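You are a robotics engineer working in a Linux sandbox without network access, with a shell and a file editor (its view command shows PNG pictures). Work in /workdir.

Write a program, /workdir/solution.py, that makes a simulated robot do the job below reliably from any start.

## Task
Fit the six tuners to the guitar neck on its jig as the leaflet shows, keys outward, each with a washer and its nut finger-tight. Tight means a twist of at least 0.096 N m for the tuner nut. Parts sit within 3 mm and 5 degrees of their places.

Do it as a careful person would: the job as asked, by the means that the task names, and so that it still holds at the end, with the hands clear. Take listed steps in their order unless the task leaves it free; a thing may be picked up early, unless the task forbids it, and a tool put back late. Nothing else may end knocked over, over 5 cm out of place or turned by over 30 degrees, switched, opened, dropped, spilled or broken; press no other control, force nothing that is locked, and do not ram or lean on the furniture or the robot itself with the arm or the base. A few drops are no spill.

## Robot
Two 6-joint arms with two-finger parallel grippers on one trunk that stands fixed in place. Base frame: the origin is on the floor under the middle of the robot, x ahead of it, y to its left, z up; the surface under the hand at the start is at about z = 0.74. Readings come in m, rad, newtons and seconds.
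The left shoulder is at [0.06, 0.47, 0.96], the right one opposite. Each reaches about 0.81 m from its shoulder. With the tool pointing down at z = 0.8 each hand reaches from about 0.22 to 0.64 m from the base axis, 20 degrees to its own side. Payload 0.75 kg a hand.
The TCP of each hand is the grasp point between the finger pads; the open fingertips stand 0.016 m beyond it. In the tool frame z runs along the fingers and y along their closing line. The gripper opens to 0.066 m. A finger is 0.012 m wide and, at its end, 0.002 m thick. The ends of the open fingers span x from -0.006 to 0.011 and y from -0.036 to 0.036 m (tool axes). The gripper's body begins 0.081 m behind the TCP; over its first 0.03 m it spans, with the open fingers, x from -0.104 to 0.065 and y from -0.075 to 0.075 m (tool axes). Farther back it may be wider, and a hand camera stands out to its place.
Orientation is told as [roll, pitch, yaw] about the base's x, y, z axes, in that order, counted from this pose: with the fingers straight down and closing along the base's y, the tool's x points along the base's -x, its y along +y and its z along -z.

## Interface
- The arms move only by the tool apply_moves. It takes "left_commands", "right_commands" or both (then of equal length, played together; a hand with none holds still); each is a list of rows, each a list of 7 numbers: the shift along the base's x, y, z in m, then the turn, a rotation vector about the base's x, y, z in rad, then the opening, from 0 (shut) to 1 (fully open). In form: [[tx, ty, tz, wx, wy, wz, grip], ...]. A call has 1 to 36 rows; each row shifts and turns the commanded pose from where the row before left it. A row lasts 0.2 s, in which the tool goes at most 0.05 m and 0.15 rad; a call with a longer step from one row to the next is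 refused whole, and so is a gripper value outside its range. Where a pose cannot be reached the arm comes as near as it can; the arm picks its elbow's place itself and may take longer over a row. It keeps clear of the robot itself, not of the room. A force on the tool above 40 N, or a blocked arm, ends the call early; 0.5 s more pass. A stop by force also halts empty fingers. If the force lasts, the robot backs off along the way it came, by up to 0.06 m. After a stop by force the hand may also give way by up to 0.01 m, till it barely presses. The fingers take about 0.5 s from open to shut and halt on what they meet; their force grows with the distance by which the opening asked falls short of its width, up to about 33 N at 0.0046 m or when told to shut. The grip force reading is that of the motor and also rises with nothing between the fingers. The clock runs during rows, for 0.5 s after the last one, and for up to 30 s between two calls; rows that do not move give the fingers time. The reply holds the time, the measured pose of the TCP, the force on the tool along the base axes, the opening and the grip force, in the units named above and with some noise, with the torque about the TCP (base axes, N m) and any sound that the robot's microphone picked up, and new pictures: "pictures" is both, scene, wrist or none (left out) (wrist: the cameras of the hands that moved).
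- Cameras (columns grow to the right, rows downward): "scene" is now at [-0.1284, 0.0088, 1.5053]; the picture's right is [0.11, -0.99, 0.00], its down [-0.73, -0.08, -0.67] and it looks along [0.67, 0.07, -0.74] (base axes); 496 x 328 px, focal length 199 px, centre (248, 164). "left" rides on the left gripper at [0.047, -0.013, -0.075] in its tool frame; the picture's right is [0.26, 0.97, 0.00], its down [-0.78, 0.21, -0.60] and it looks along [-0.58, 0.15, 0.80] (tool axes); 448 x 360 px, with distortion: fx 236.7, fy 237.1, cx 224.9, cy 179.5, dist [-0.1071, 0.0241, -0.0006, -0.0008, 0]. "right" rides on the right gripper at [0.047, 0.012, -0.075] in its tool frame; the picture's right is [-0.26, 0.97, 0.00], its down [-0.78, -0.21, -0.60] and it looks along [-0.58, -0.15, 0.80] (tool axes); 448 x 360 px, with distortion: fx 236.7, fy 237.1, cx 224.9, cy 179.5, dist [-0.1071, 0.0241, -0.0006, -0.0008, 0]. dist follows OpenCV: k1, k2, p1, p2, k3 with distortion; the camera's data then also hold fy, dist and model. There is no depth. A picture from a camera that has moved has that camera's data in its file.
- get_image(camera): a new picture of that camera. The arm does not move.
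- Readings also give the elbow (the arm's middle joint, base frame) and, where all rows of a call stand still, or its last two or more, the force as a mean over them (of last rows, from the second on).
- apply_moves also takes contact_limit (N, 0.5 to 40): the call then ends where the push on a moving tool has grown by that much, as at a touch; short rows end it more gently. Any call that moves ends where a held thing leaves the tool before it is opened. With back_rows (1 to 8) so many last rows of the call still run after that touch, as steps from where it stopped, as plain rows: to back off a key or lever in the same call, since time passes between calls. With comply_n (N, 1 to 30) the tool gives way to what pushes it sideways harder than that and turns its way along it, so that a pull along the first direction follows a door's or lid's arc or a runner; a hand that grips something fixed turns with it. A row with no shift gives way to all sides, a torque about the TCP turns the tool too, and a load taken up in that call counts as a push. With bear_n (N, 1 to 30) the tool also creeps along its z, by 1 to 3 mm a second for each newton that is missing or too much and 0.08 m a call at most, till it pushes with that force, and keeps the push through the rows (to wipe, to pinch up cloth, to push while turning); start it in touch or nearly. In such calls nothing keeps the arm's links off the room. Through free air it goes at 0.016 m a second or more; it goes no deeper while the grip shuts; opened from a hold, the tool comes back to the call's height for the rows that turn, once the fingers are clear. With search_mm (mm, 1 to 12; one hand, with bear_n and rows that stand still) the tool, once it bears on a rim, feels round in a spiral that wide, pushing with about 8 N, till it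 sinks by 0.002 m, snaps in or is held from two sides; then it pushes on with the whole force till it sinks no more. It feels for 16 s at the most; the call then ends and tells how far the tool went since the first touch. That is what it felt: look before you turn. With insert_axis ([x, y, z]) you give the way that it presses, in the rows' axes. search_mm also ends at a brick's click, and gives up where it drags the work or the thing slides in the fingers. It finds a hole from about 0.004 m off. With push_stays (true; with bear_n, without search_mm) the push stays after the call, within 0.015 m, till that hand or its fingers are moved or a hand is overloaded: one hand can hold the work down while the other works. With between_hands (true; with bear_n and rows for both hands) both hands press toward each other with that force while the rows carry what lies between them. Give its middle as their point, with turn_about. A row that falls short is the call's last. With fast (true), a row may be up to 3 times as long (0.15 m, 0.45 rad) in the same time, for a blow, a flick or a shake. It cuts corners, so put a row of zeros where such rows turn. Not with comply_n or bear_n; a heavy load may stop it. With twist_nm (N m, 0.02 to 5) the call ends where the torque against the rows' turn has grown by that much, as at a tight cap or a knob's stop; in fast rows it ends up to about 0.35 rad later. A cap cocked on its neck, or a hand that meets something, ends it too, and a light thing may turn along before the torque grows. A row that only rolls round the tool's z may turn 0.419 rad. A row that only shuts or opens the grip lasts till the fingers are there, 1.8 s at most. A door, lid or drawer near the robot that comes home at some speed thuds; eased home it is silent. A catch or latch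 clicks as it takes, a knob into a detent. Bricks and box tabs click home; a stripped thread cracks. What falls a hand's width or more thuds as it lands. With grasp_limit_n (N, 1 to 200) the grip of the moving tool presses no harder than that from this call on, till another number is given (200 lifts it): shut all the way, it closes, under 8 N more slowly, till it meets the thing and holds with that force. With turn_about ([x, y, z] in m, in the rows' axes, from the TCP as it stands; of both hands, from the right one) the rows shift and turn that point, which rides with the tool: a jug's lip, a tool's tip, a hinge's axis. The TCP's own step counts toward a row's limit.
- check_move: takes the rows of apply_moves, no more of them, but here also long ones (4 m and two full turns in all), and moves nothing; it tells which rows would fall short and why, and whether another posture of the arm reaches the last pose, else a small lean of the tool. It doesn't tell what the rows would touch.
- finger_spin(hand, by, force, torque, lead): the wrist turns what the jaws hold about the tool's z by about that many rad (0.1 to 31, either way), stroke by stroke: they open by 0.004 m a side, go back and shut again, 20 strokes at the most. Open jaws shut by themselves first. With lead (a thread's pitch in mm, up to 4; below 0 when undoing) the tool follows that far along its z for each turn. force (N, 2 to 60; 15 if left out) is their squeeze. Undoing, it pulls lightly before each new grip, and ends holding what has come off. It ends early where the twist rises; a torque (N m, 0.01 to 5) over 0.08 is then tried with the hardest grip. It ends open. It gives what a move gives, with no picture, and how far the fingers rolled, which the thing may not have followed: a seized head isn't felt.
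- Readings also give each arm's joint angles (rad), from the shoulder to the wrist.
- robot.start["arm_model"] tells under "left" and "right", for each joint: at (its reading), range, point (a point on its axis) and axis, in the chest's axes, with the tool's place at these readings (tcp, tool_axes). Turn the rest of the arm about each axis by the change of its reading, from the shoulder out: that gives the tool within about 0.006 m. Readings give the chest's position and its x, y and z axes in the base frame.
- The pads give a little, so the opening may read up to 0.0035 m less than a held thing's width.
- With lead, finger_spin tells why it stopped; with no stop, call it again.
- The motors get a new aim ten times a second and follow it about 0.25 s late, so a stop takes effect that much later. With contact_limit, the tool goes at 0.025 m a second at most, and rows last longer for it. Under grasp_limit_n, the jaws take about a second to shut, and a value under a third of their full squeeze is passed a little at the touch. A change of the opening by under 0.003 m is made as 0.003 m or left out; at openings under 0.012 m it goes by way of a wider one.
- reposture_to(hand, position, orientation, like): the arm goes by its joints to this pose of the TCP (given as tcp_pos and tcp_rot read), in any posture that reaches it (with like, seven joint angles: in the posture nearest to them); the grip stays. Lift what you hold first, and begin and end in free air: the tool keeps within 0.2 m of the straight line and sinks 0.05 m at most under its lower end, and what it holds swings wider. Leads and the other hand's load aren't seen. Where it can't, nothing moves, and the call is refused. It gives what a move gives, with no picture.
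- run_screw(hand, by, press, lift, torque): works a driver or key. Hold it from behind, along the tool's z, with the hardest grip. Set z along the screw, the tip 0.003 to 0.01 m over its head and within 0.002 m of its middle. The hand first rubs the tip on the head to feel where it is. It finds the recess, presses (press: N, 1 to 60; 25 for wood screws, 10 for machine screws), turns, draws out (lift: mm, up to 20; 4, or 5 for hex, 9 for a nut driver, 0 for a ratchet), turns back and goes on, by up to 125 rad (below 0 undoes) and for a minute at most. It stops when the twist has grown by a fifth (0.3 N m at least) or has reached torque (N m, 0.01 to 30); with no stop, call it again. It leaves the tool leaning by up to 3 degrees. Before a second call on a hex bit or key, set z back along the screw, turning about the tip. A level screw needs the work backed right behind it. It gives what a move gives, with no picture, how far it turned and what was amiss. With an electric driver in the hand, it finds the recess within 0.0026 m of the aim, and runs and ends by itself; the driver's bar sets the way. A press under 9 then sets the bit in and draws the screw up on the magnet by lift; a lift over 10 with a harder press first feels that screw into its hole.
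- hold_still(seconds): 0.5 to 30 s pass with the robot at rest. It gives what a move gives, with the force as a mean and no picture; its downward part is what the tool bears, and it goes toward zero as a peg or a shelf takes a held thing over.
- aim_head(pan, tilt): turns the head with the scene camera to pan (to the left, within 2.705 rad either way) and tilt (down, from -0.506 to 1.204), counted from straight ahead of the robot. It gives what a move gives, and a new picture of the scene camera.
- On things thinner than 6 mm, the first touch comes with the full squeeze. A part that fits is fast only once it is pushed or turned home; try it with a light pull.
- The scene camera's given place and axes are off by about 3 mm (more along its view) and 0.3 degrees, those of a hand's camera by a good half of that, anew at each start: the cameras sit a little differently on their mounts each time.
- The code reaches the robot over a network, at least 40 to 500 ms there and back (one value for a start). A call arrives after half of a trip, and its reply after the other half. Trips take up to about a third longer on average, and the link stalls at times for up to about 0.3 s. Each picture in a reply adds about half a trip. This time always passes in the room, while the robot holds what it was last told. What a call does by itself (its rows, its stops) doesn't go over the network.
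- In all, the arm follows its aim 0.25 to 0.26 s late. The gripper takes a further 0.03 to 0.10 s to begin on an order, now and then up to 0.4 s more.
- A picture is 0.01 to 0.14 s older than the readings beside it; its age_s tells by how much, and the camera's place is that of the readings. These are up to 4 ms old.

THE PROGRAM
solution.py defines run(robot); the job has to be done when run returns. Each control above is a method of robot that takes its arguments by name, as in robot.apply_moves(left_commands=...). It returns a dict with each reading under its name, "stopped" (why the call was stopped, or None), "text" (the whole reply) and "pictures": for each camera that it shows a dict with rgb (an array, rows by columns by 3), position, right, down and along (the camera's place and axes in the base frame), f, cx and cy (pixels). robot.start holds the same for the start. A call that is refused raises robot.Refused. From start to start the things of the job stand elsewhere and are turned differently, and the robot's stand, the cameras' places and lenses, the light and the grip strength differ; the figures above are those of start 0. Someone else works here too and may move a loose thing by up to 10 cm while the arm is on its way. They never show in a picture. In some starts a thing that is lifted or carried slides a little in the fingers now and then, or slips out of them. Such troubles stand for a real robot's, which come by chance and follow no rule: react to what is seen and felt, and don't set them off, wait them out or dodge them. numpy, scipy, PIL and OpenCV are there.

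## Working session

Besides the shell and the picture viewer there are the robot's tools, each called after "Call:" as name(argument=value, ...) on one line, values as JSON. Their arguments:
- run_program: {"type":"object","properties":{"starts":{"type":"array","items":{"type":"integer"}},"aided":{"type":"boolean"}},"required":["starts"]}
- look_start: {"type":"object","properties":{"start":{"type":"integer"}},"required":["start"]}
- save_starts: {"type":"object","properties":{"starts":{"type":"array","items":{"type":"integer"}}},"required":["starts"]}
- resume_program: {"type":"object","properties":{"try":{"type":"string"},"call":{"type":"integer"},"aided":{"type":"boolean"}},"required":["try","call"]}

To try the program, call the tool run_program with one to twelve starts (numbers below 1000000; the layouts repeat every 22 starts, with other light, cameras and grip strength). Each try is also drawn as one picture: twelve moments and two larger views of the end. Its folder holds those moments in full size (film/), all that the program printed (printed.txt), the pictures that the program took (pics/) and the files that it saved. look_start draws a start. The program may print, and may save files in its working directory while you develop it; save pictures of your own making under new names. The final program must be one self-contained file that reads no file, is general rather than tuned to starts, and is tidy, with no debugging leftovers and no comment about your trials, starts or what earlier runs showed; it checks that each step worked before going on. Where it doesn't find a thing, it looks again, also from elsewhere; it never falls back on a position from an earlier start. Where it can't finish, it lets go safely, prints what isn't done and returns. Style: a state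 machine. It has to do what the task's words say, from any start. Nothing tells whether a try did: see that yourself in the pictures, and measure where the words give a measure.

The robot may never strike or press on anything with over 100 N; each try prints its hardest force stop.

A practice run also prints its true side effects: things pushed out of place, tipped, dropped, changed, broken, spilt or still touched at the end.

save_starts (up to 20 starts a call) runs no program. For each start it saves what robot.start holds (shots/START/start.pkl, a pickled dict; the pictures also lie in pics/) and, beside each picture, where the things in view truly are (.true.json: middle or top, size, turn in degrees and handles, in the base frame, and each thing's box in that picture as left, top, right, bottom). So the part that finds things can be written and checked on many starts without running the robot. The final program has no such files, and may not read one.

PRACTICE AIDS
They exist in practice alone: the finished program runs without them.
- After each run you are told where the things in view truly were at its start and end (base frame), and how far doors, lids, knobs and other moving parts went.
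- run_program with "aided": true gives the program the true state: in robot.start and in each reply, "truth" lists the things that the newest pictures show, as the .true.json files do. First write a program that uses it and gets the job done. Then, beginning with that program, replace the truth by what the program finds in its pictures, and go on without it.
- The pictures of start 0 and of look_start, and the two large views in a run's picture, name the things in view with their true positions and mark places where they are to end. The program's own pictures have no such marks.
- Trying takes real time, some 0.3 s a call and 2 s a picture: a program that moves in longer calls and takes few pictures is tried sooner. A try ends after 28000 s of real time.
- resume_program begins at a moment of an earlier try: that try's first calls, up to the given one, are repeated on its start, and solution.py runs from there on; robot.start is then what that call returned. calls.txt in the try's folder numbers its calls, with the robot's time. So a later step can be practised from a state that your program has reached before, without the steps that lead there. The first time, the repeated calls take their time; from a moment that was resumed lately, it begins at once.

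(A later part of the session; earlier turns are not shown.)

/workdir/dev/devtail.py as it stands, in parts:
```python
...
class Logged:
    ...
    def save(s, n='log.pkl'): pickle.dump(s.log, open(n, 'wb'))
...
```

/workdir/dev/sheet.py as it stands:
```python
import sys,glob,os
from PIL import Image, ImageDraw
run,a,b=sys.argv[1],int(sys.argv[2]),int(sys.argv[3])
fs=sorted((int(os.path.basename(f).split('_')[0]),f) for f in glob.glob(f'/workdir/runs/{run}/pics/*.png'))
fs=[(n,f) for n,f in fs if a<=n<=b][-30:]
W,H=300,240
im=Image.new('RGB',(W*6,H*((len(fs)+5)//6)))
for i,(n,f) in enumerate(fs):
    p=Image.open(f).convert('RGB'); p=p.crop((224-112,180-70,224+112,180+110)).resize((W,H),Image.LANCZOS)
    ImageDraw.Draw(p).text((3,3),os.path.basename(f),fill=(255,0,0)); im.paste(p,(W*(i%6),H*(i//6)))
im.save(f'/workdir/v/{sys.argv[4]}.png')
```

View /workdir/v/a.png

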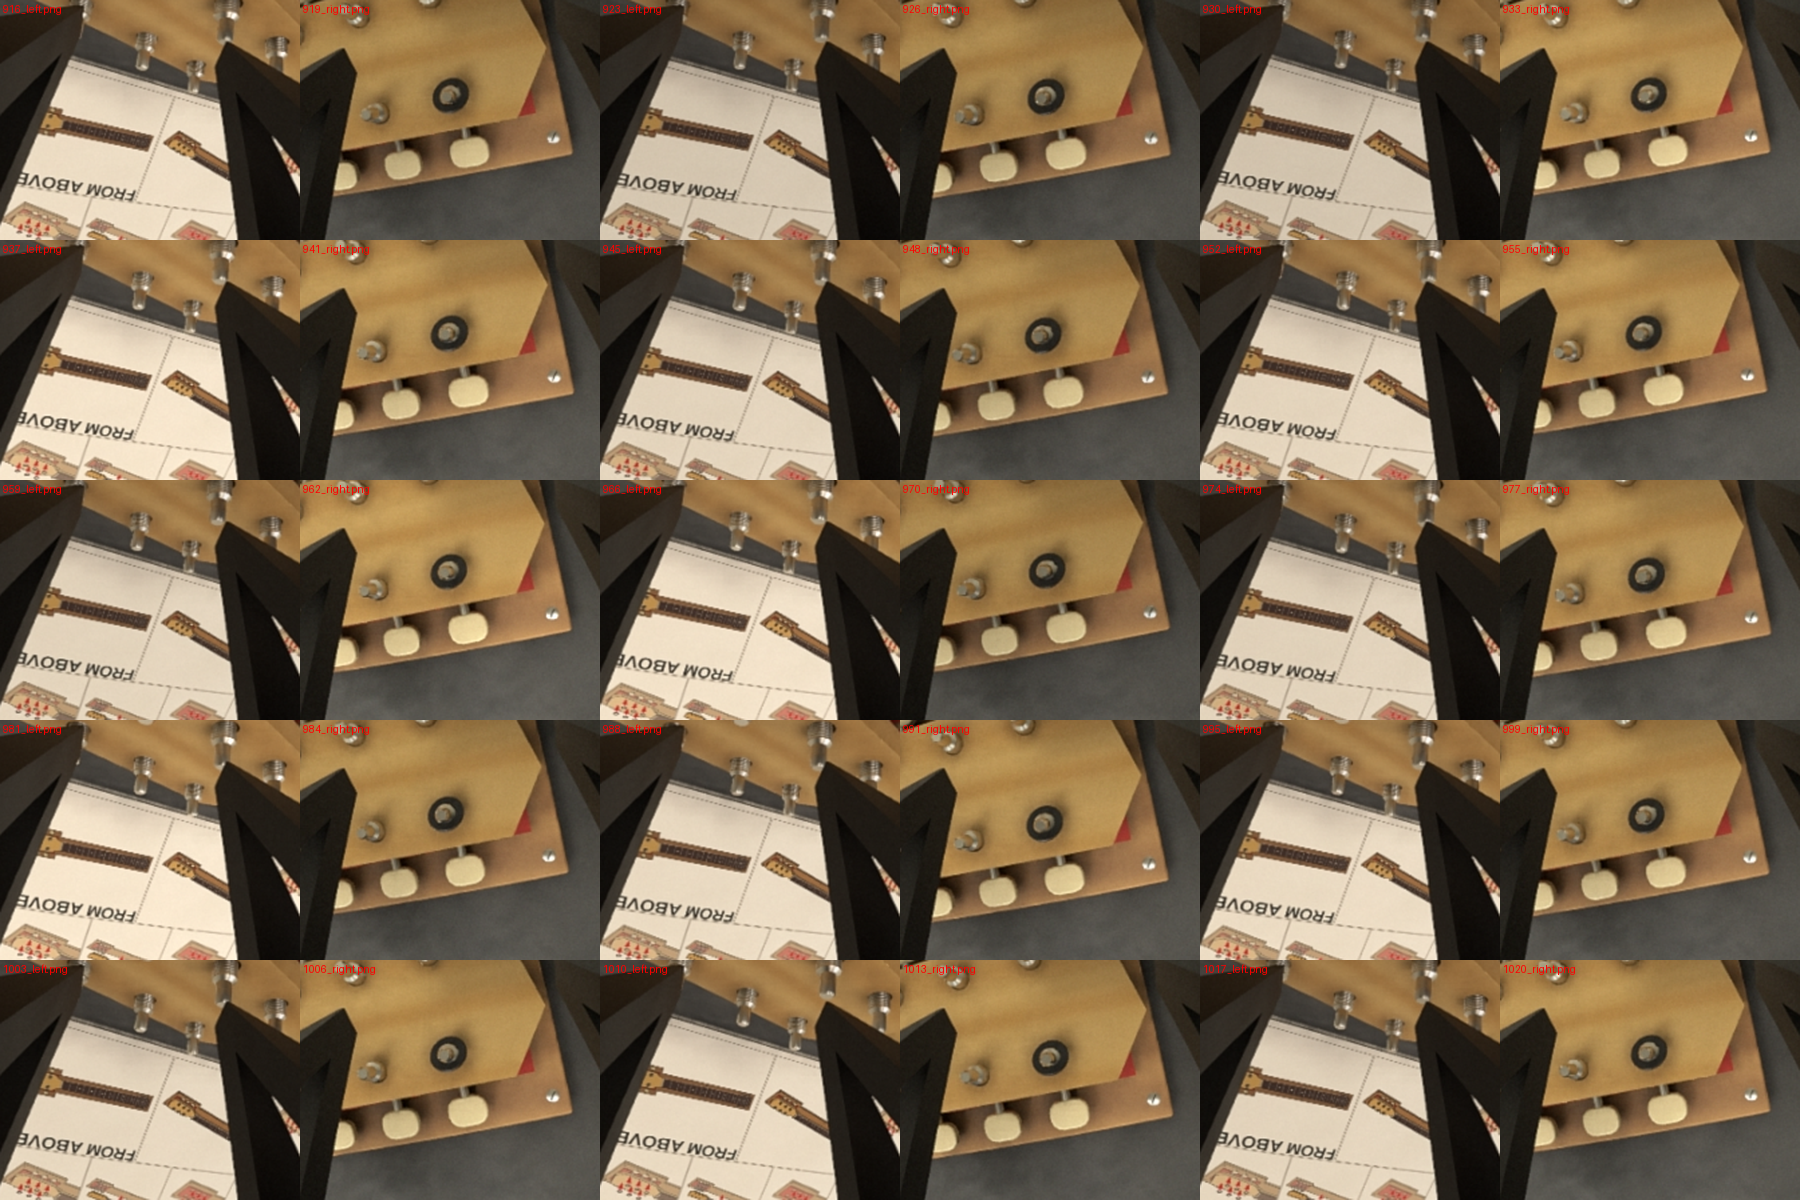

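View /workdir/v/b.png

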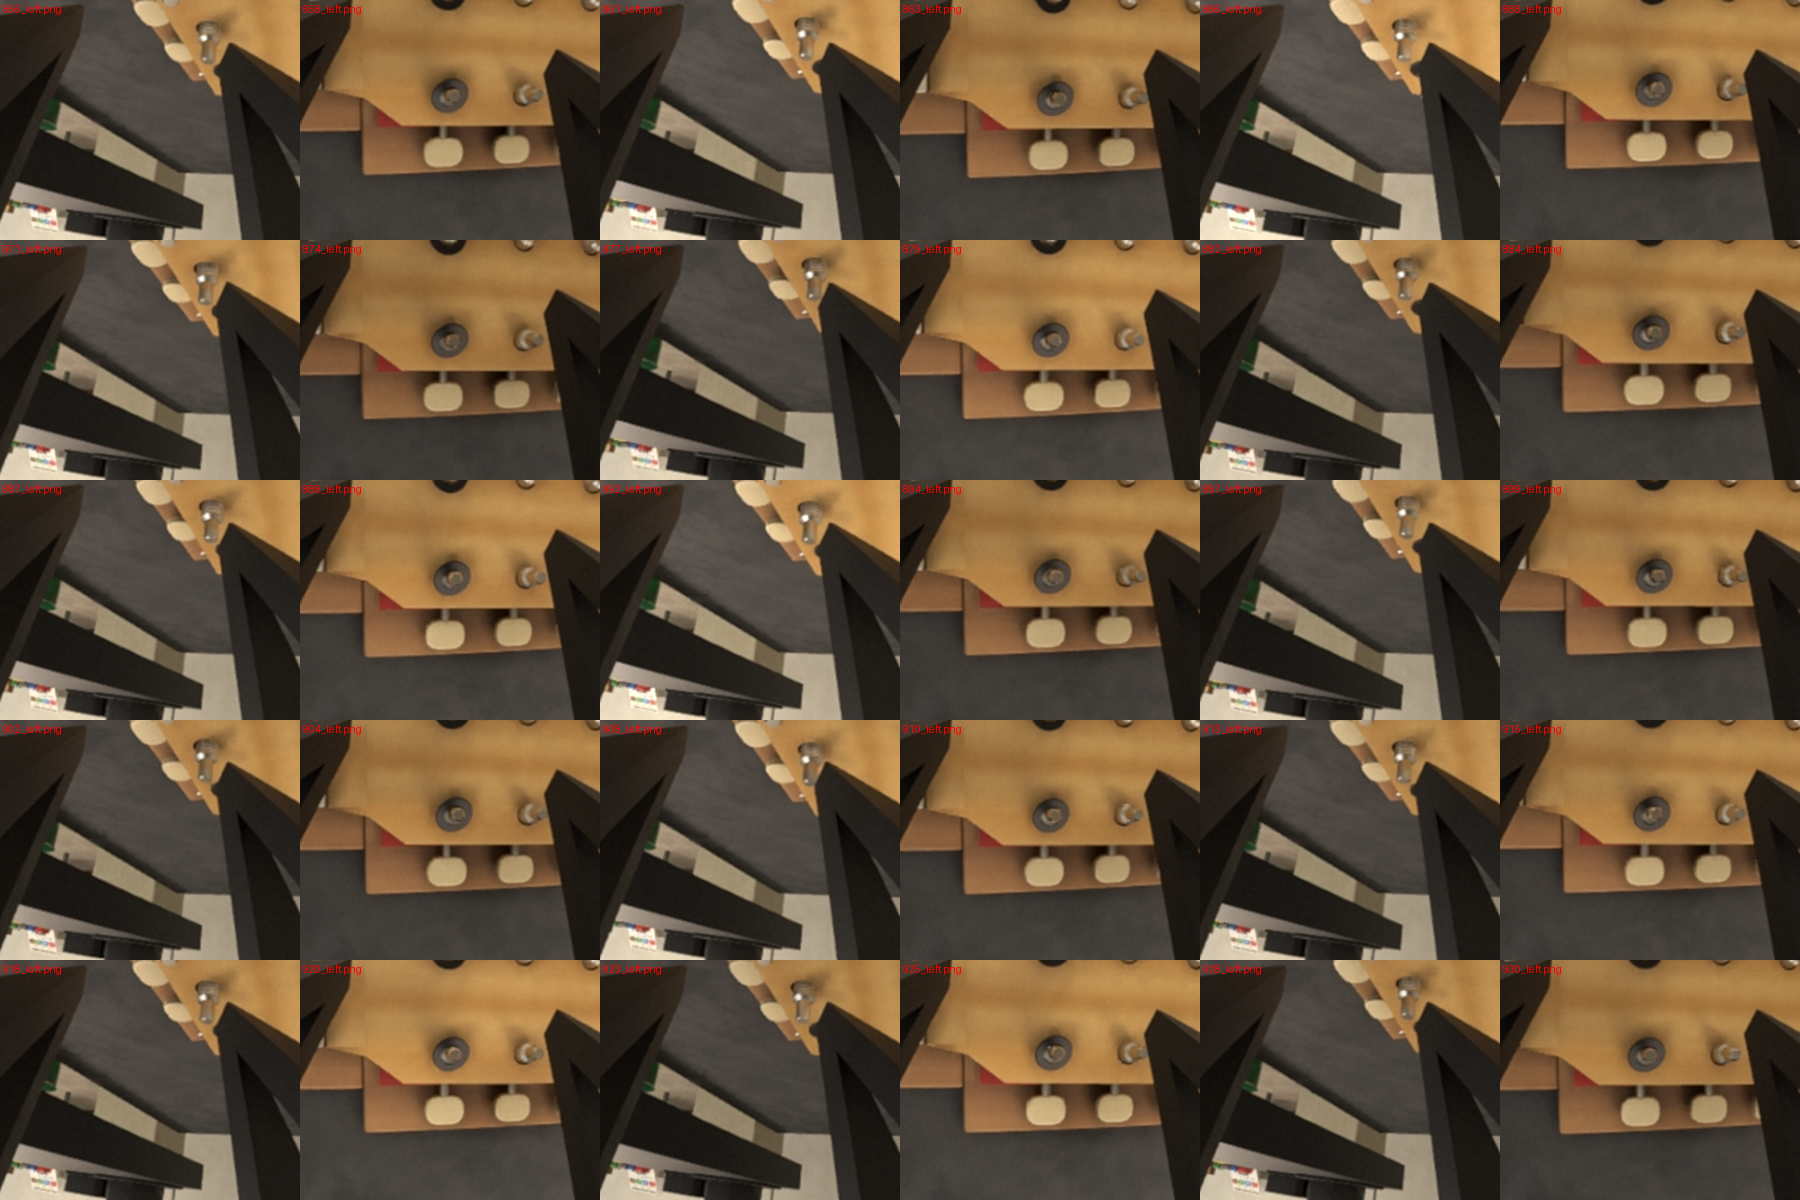

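```bash
cd /workdir; for r in 070 071 072 073 074 075; do n=$(ls -d runs/${r}_* | wc -l); echo "$r n=$n $(stat -c '%y' runs/${r}_*/solution.py | cut -c12-19 | sort | head -1) -> $(stat -c '%z' runs/${r}_*/calls.txt | cut -c12-16 | sort | tr '\n' ' ')"; done; python3 - <<'EOF'
from PIL import Image
fs=['075_start182/pics/1017_left.png','075_start178/pics/928_left.png']
im=Image.new('RGB',(896*2,720))
for i,f in enumerate(fs): im.paste(Image.open('/workdir/runs/'+f).resize((896,720)),(896*i,0))
im.save('/workdir/v/e.png')
EOF
cd dev; python3 sheet.py 075_start184 0 3000 f; cat src/76*; sed -n 125,135p src/70*; grep -n "def look_again" -A14 src/*; grep -n "def search_spots" -A12 src/*
```

```text
070 n=1 20:12:03 -> 20:12 
071 n=12 20:13:44 -> 20:19 20:31 20:49 20:49 20:51 20:52 20:53 20:53 20:53 20:55 21:01 21:04 
072 n=1 21:12:30 -> 21:19 
073 n=1 21:23:11 -> 21:38 
074 n=12 21:40:30 -> 22:03 22:21 22:24 22:24 22:26 22:27 22:29 22:29 22:29 22:30 22:31 22:33 
075 n=12 22:37:48 -> 22:51 22:51 22:56 22:58 23:14 23:14 23:15 23:15 23:16 23:17 23:19 23:21 
    # ------------------------------------------------------------ turning a nut down

    def stroke_plans(self, seat, opening, gap):
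        """(cost, hand, lean, lowest yaw, span) for each way of swinging the open jaws round the nut."""
        shape, obstacles = Shape(opening), self.room.obstacles(apart_from=seat)
        yaws = np.arange(0, 360, 5) * DEG
        plans = []
        for lean in STROKE_LEANS:
            poses = np.array([tips_at(place(seat, UP * LOWEST_TIPS), yaw, lean) for yaw in yaws])
            free = np.array([shape.clearance(T, obstacles) > gap for T in poses])
            for hand in self.hands:
                margins = np.where(free, np.minimum(hand.margin(poses), hand.margin(raised(poses, 0.025))), -1)
                for flats in range(1, 6):
                    worst = np.min([np.roll(margins, -k) for k in range(12 * flats + 3)], axis=0)
                    if worst.max() > 0.01:
                        cost = 1 / flats + lean ** 2 + 0.05 / (0.03 + worst.max())
                        plans.append((cost, hand, lean, yaws[worst.argmax()], flats * FLAT + 10 * DEG))
        return plans

    def plan_strokes(self):
        """Choose the hand and lean that give long strokes well within the arm's range."""
        seat = self.room.seat(self.seat)
        for self.stroke_opening, gap in STROKE_OPENINGS_AND_GAPS:
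            plans = self.stroke_plans(seat, self.stroke_opening, gap)
            if plans:
                break
        else:
            raise Trouble("no hand can turn a nut")
        _, self.hand, self.lean, self.yaw, self.span = min(plans, key=lambda plan: plan[0])
        trace("strokes", self.hand.name, "lean", self.lean / DEG, "from", self.yaw / DEG, "span", self.span / DEG, self.stroke_opening)
        self.foot, self.resisted = seat[:3, 3], 0
        hand = self.take(self.hand)
        hand.grip = 0.045 / FULL_OPENING
        hand.travel(self.stroke_pose(self.stroke_start(), 0.016))
        return self.check_nut

    def stroke_start(self):
        """The first yaw of the range at which the pads meet two flats."""
        return self.yaw + self.span - (self.yaw + self.span - self.phase) % FLAT

    def stroke_level(self):
        return max(self.nut_top - 0.0046, LOWEST_TIPS)

    def stroke_pose(self, yaw, lift=0.0):
        return tips_at(self.foot + UP * (self.stroke_level() + lift), yaw, self.lean)

    def arc(self, start, end, lifts, step=7.6 * DEG):
        count = int(abs(end - start) / step) + 1
        return [self.stroke_pose(start + (end - start) * k, np.interp(k, np.linspace(0, 1, len(lifts)), lifts))
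                for k in np.arange(1, count + 1) / count]

    def check_nut(self):
        """See how far down its thread the nut is, and where its flats are."""
        room, hand = self.room, self.hand
        view = hand.look()
        self.foot = self.see_posts(view, self.seat)
        fit = find_nut(view, self.foot, self.phase + FLAT / 2, self.nut_top)
        trace("nut", fit.count, round(fit.share, 2), (fit.pose[:3, 3] - self.foot) * 1e3, round(wrap(yaw_of(fit.pose) - self.phase - FLAT / 2, FLAT) / DEG), "expected %.1f" % (self.nut_top * 1e3), [(t['centre'], t['tilt']) for t in truths(self.robot, 'tuner nut') if norm(t['centre'][:2] - self.foot[:2]) < 0.02])
        if not has_nut(view, self.foot, fit):
            room.nuts.remove(self.seat)
            self.last_held = self.foot[:2]
            return self.search_ring
        top, phase = fit.pose[2, 3] - self.foot[2], yaw_of(fit.pose) - FLAT / 2
        self.nut_top = np.clip(top if abs(top - self.nut_top) > 3.2 * MM else self.nut_top, TIGHT_NUT_TOP, LOOSE_NUT_TOP)
        is_down = self.nut_top < TIGHT_NUT_TOP + 0.7 * MM
        if self.resisted > (2 if is_down else 6) and abs(wrap(phase - self.seen_phase, FLAT)) < 12 * DEG:
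            room.tight.append(self.seat)
            if top < TIGHT_NUT_TOP - 1.2 * MM and fit.share > 0.75:
                print("Not done: a nut has gone down too far, so its washer is missing.")
            return self.next_step
        self.phase = self.seen_phase = phase
        hand.grip = self.stroke_opening / FULL_OPENING
        hand.follow(self.arc(self.hand_yaw(), self.stroke_start(), [0.016, 0.006]))
        return self.grip_nut

    def hand_yaw(self):
        middle = self.yaw + self.span / 2
        return middle + wrap(heading(self.hand.pose) - middle)

    def grip_nut(self):
        """Shut on two flats. Fingertips that are too low would squeeze the washer out, and moving
        the jaws shakes the arm, so the height is checked once they have been narrowed.
        """
        hand, goal = self.hand, self.stroke_pose(self.stroke_start())
        n = self.robot.n
        for k in range(10):
            hand.settle(goal, PAD, across=1.3 * MM, height=0.6 * MM if self.nut_top < 0.036 else 1.2 * MM, angle=4 * DEG)
            hand.set_opening((0.02, 0.0235)[k % 2])
            error = hand.error(goal, PAD)
            if LOWEST_TIPS - 0.0006 < self.stroke_level() - error[2] < max(self.nut_top, TIGHT_NUT_TOP) - 0.0026 and norm(error[:2]) < 0.003:
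                break
        else:
            return self.leave_nut
        self.anchor = hand.pose
        with suppress(Lost):
            hand.set_opening(0, grasp_limit_n=8)
        if hand.opening < 2 * HOLE_RADIUS:
            self.nut_top = max(self.nut_top - 0.002, TIGHT_NUT_TOP)
        trace("top %.2f" % (self.nut_top * 1e3), "yaw %.0f" % (self.hand_yaw() / DEG), k, self.robot.n - n, hand.error(goal, PAD) * 1e3, "op %.1f" % (hand.opening * 1e3), "h %.2f %.2f" % ((self.stroke_level() - error[2] - WASHER_TOP) * 1e3, (self.stroke_level() - hand.error(goal, PAD)[2] - WASHER_TOP) * 1e3))
        return self.turn_nut if abs(hand.opening - NUT_WIDTH) < 0.001 else self.leave_nut

    def turn_nut(self):
        """One clockwise stroke, bit by bit where the thread nears its end.

        Once the nut has resisted, short, slow and harder strokes follow. It must resist one of them
        with the full twist, prise the jaws apart in two, or shed them in four without having turned.
        """
        hand, start, trial = self.hand, self.stroke_start(), self.resisted > 0
        end = max(self.yaw, start - 28 * DEG) if trial else self.yaw
        gripped = min(-self.hand.error(self.stroke_pose(start), PAD)[2], 0)
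        pressed = gripped - np.interp(self.nut_top, [0.036, 0.039], [0, 0.002])
        path = [self.anchor] + self.arc(start, end, [pressed, pressed, pressed, gripped], (2.5 if trial else 7.6) * DEG)
        free_turns = (self.nut_top - TIGHT_NUT_TOP) / THREAD_PITCH - 0.6
        count = 6 if trial else max(int(free_turns * 360 / 7.6), 4)
        twisted = prised = slipped = False
        while len(path) > 1 and not (twisted or prised or slipped):
            try:
                twisted = hand.follow(path[1:count + 1], since=path[0], twist_nm=TIGHT_TWIST if trial else SNUG_TWIST,
                                      grasp_limit_n=FULL_GRIP if trial else STROKE_GRIP)["stopped"]
            except Lost:
                prised = True
            path, count = path[min(count, len(path) - 1):], 6 if trial else 4
            prised = prised or hand.opening > PRISED_OPENING or apart(hand.pose, path[0]) > 0.006
            slipped = hand.opening < NUT_WIDTH - 0.002
        self.phase = self.hand_yaw()
        self.nut_top -= (start - self.phase) / (2 * np.pi) * THREAD_PITCH
        trace("     turned %.0f" % ((start - self.phase) / DEG), hand.error(path[0], PAD) * 1e3, "op %.1f" % (hand.opening * 1e3), [(t['centre'][2], t['yaw']) for t in truths(self.robot, 'tuner nut') if norm(t['centre'][:2] - self.foot[:2]) < 0.02], "RESISTED" if twisted or prised else "", "trial" if trial else "", "TW" if twisted else "", "SLIP" if slipped else "")
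        evidence = 0.5 if slipped else 2 if trial and twisted else 1 if twisted or prised else 0
        self.resisted = self.resisted + evidence if evidence else 0
        if self.resisted or self.nut_top < TIGHT_NUT_TOP - 1.5 * THREAD_PITCH:
            return self.leave_nut
        hand.set_opening(self.stroke_opening)
        hand.follow(self.arc(self.phase, self.stroke_start(), [0.002, 0.002, 0.0005]), since=path[0])
        return self.grip_nut

    def leave_nut(self):
        hand = self.hand
        hand.set_opening(self.stroke_opening)
        hand.go(self.stroke_pose(self.hand_yaw(), 0.016), 0.008)
        hand.set_opening(0.045)
        return self.check_nut

            if choices:
                _, hand, T = min(choices, key=cost)
                if not self.cargo:
                    self.take(hand)
                hand.grip = 1.0
                hand.travel(T)
                return hand.look()
        raise Trouble("no camera gets a view of the place")

    def relocate(self, guess, locate, in_scene, hands=None, grips=()):
        """A view and a fit of a thing, which may have been moved since it was last seen. Room is left for the grips on it."""
src/70_job.py:233:    def look_again(self):
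src/70_job.py-234-        self.failed_strays = []
src/70_job.py-235-        return self.next_step
src/70_job.py-236-
src/70_job.py-237-    def search_tuners(self):
src/70_job.py-238-        """Find the tuners that stand on the table; when one has gone missing, also one that fell."""
src/70_job.py-239-        room = self.room
src/70_job.py-240-        missing = self.visits["search_tuners"] > 1
src/70_job.py-241-        for spot in self.search_spots(self.last_held, room.plate[:2, 3]) if missing else self.search_spots():
src/70_job.py-242-            if len(room.tuners()) >= 6:
src/70_job.py-243-                break
src/70_job.py-244-            view = self.look_at(spot, 0.22)
src/70_job.py-245-            self.note_tuners(view)
src/70_job.py-246-            rough = self.stray_tuner(view) if missing else None
src/70_job.py-247-            if rough is not None:
src/70_job.py:228:    def search_spots(self, *first):
src/70_job.py-229-        """Places to look at; after a search that found nothing they are shifted."""
src/70_job.py-230-        shift = 0.04 * np.array([(0, 0), (1, -1), (-1, 1)][self.visits["look_again"] % 3])
src/70_job.py-231-        return [np.r_[shift + spot, TABLE] for spot in (*first, *SURVEY_SPOTS)]
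src/70_job.py-232-
src/70_job.py-233-    def look_again(self):
src/70_job.py-234-        self.failed_strays = []
src/70_job.py-235-        return self.next_step
src/70_job.py-236-
src/70_job.py-237-    def search_tuners(self):
src/70_job.py-238-        """Find the tuners that stand on the table; when one has gone missing, also one that fell."""
src/70_job.py-239-        room = self.room
src/70_job.py-240-        missing = self.visits["search_tuners"] > 1
```

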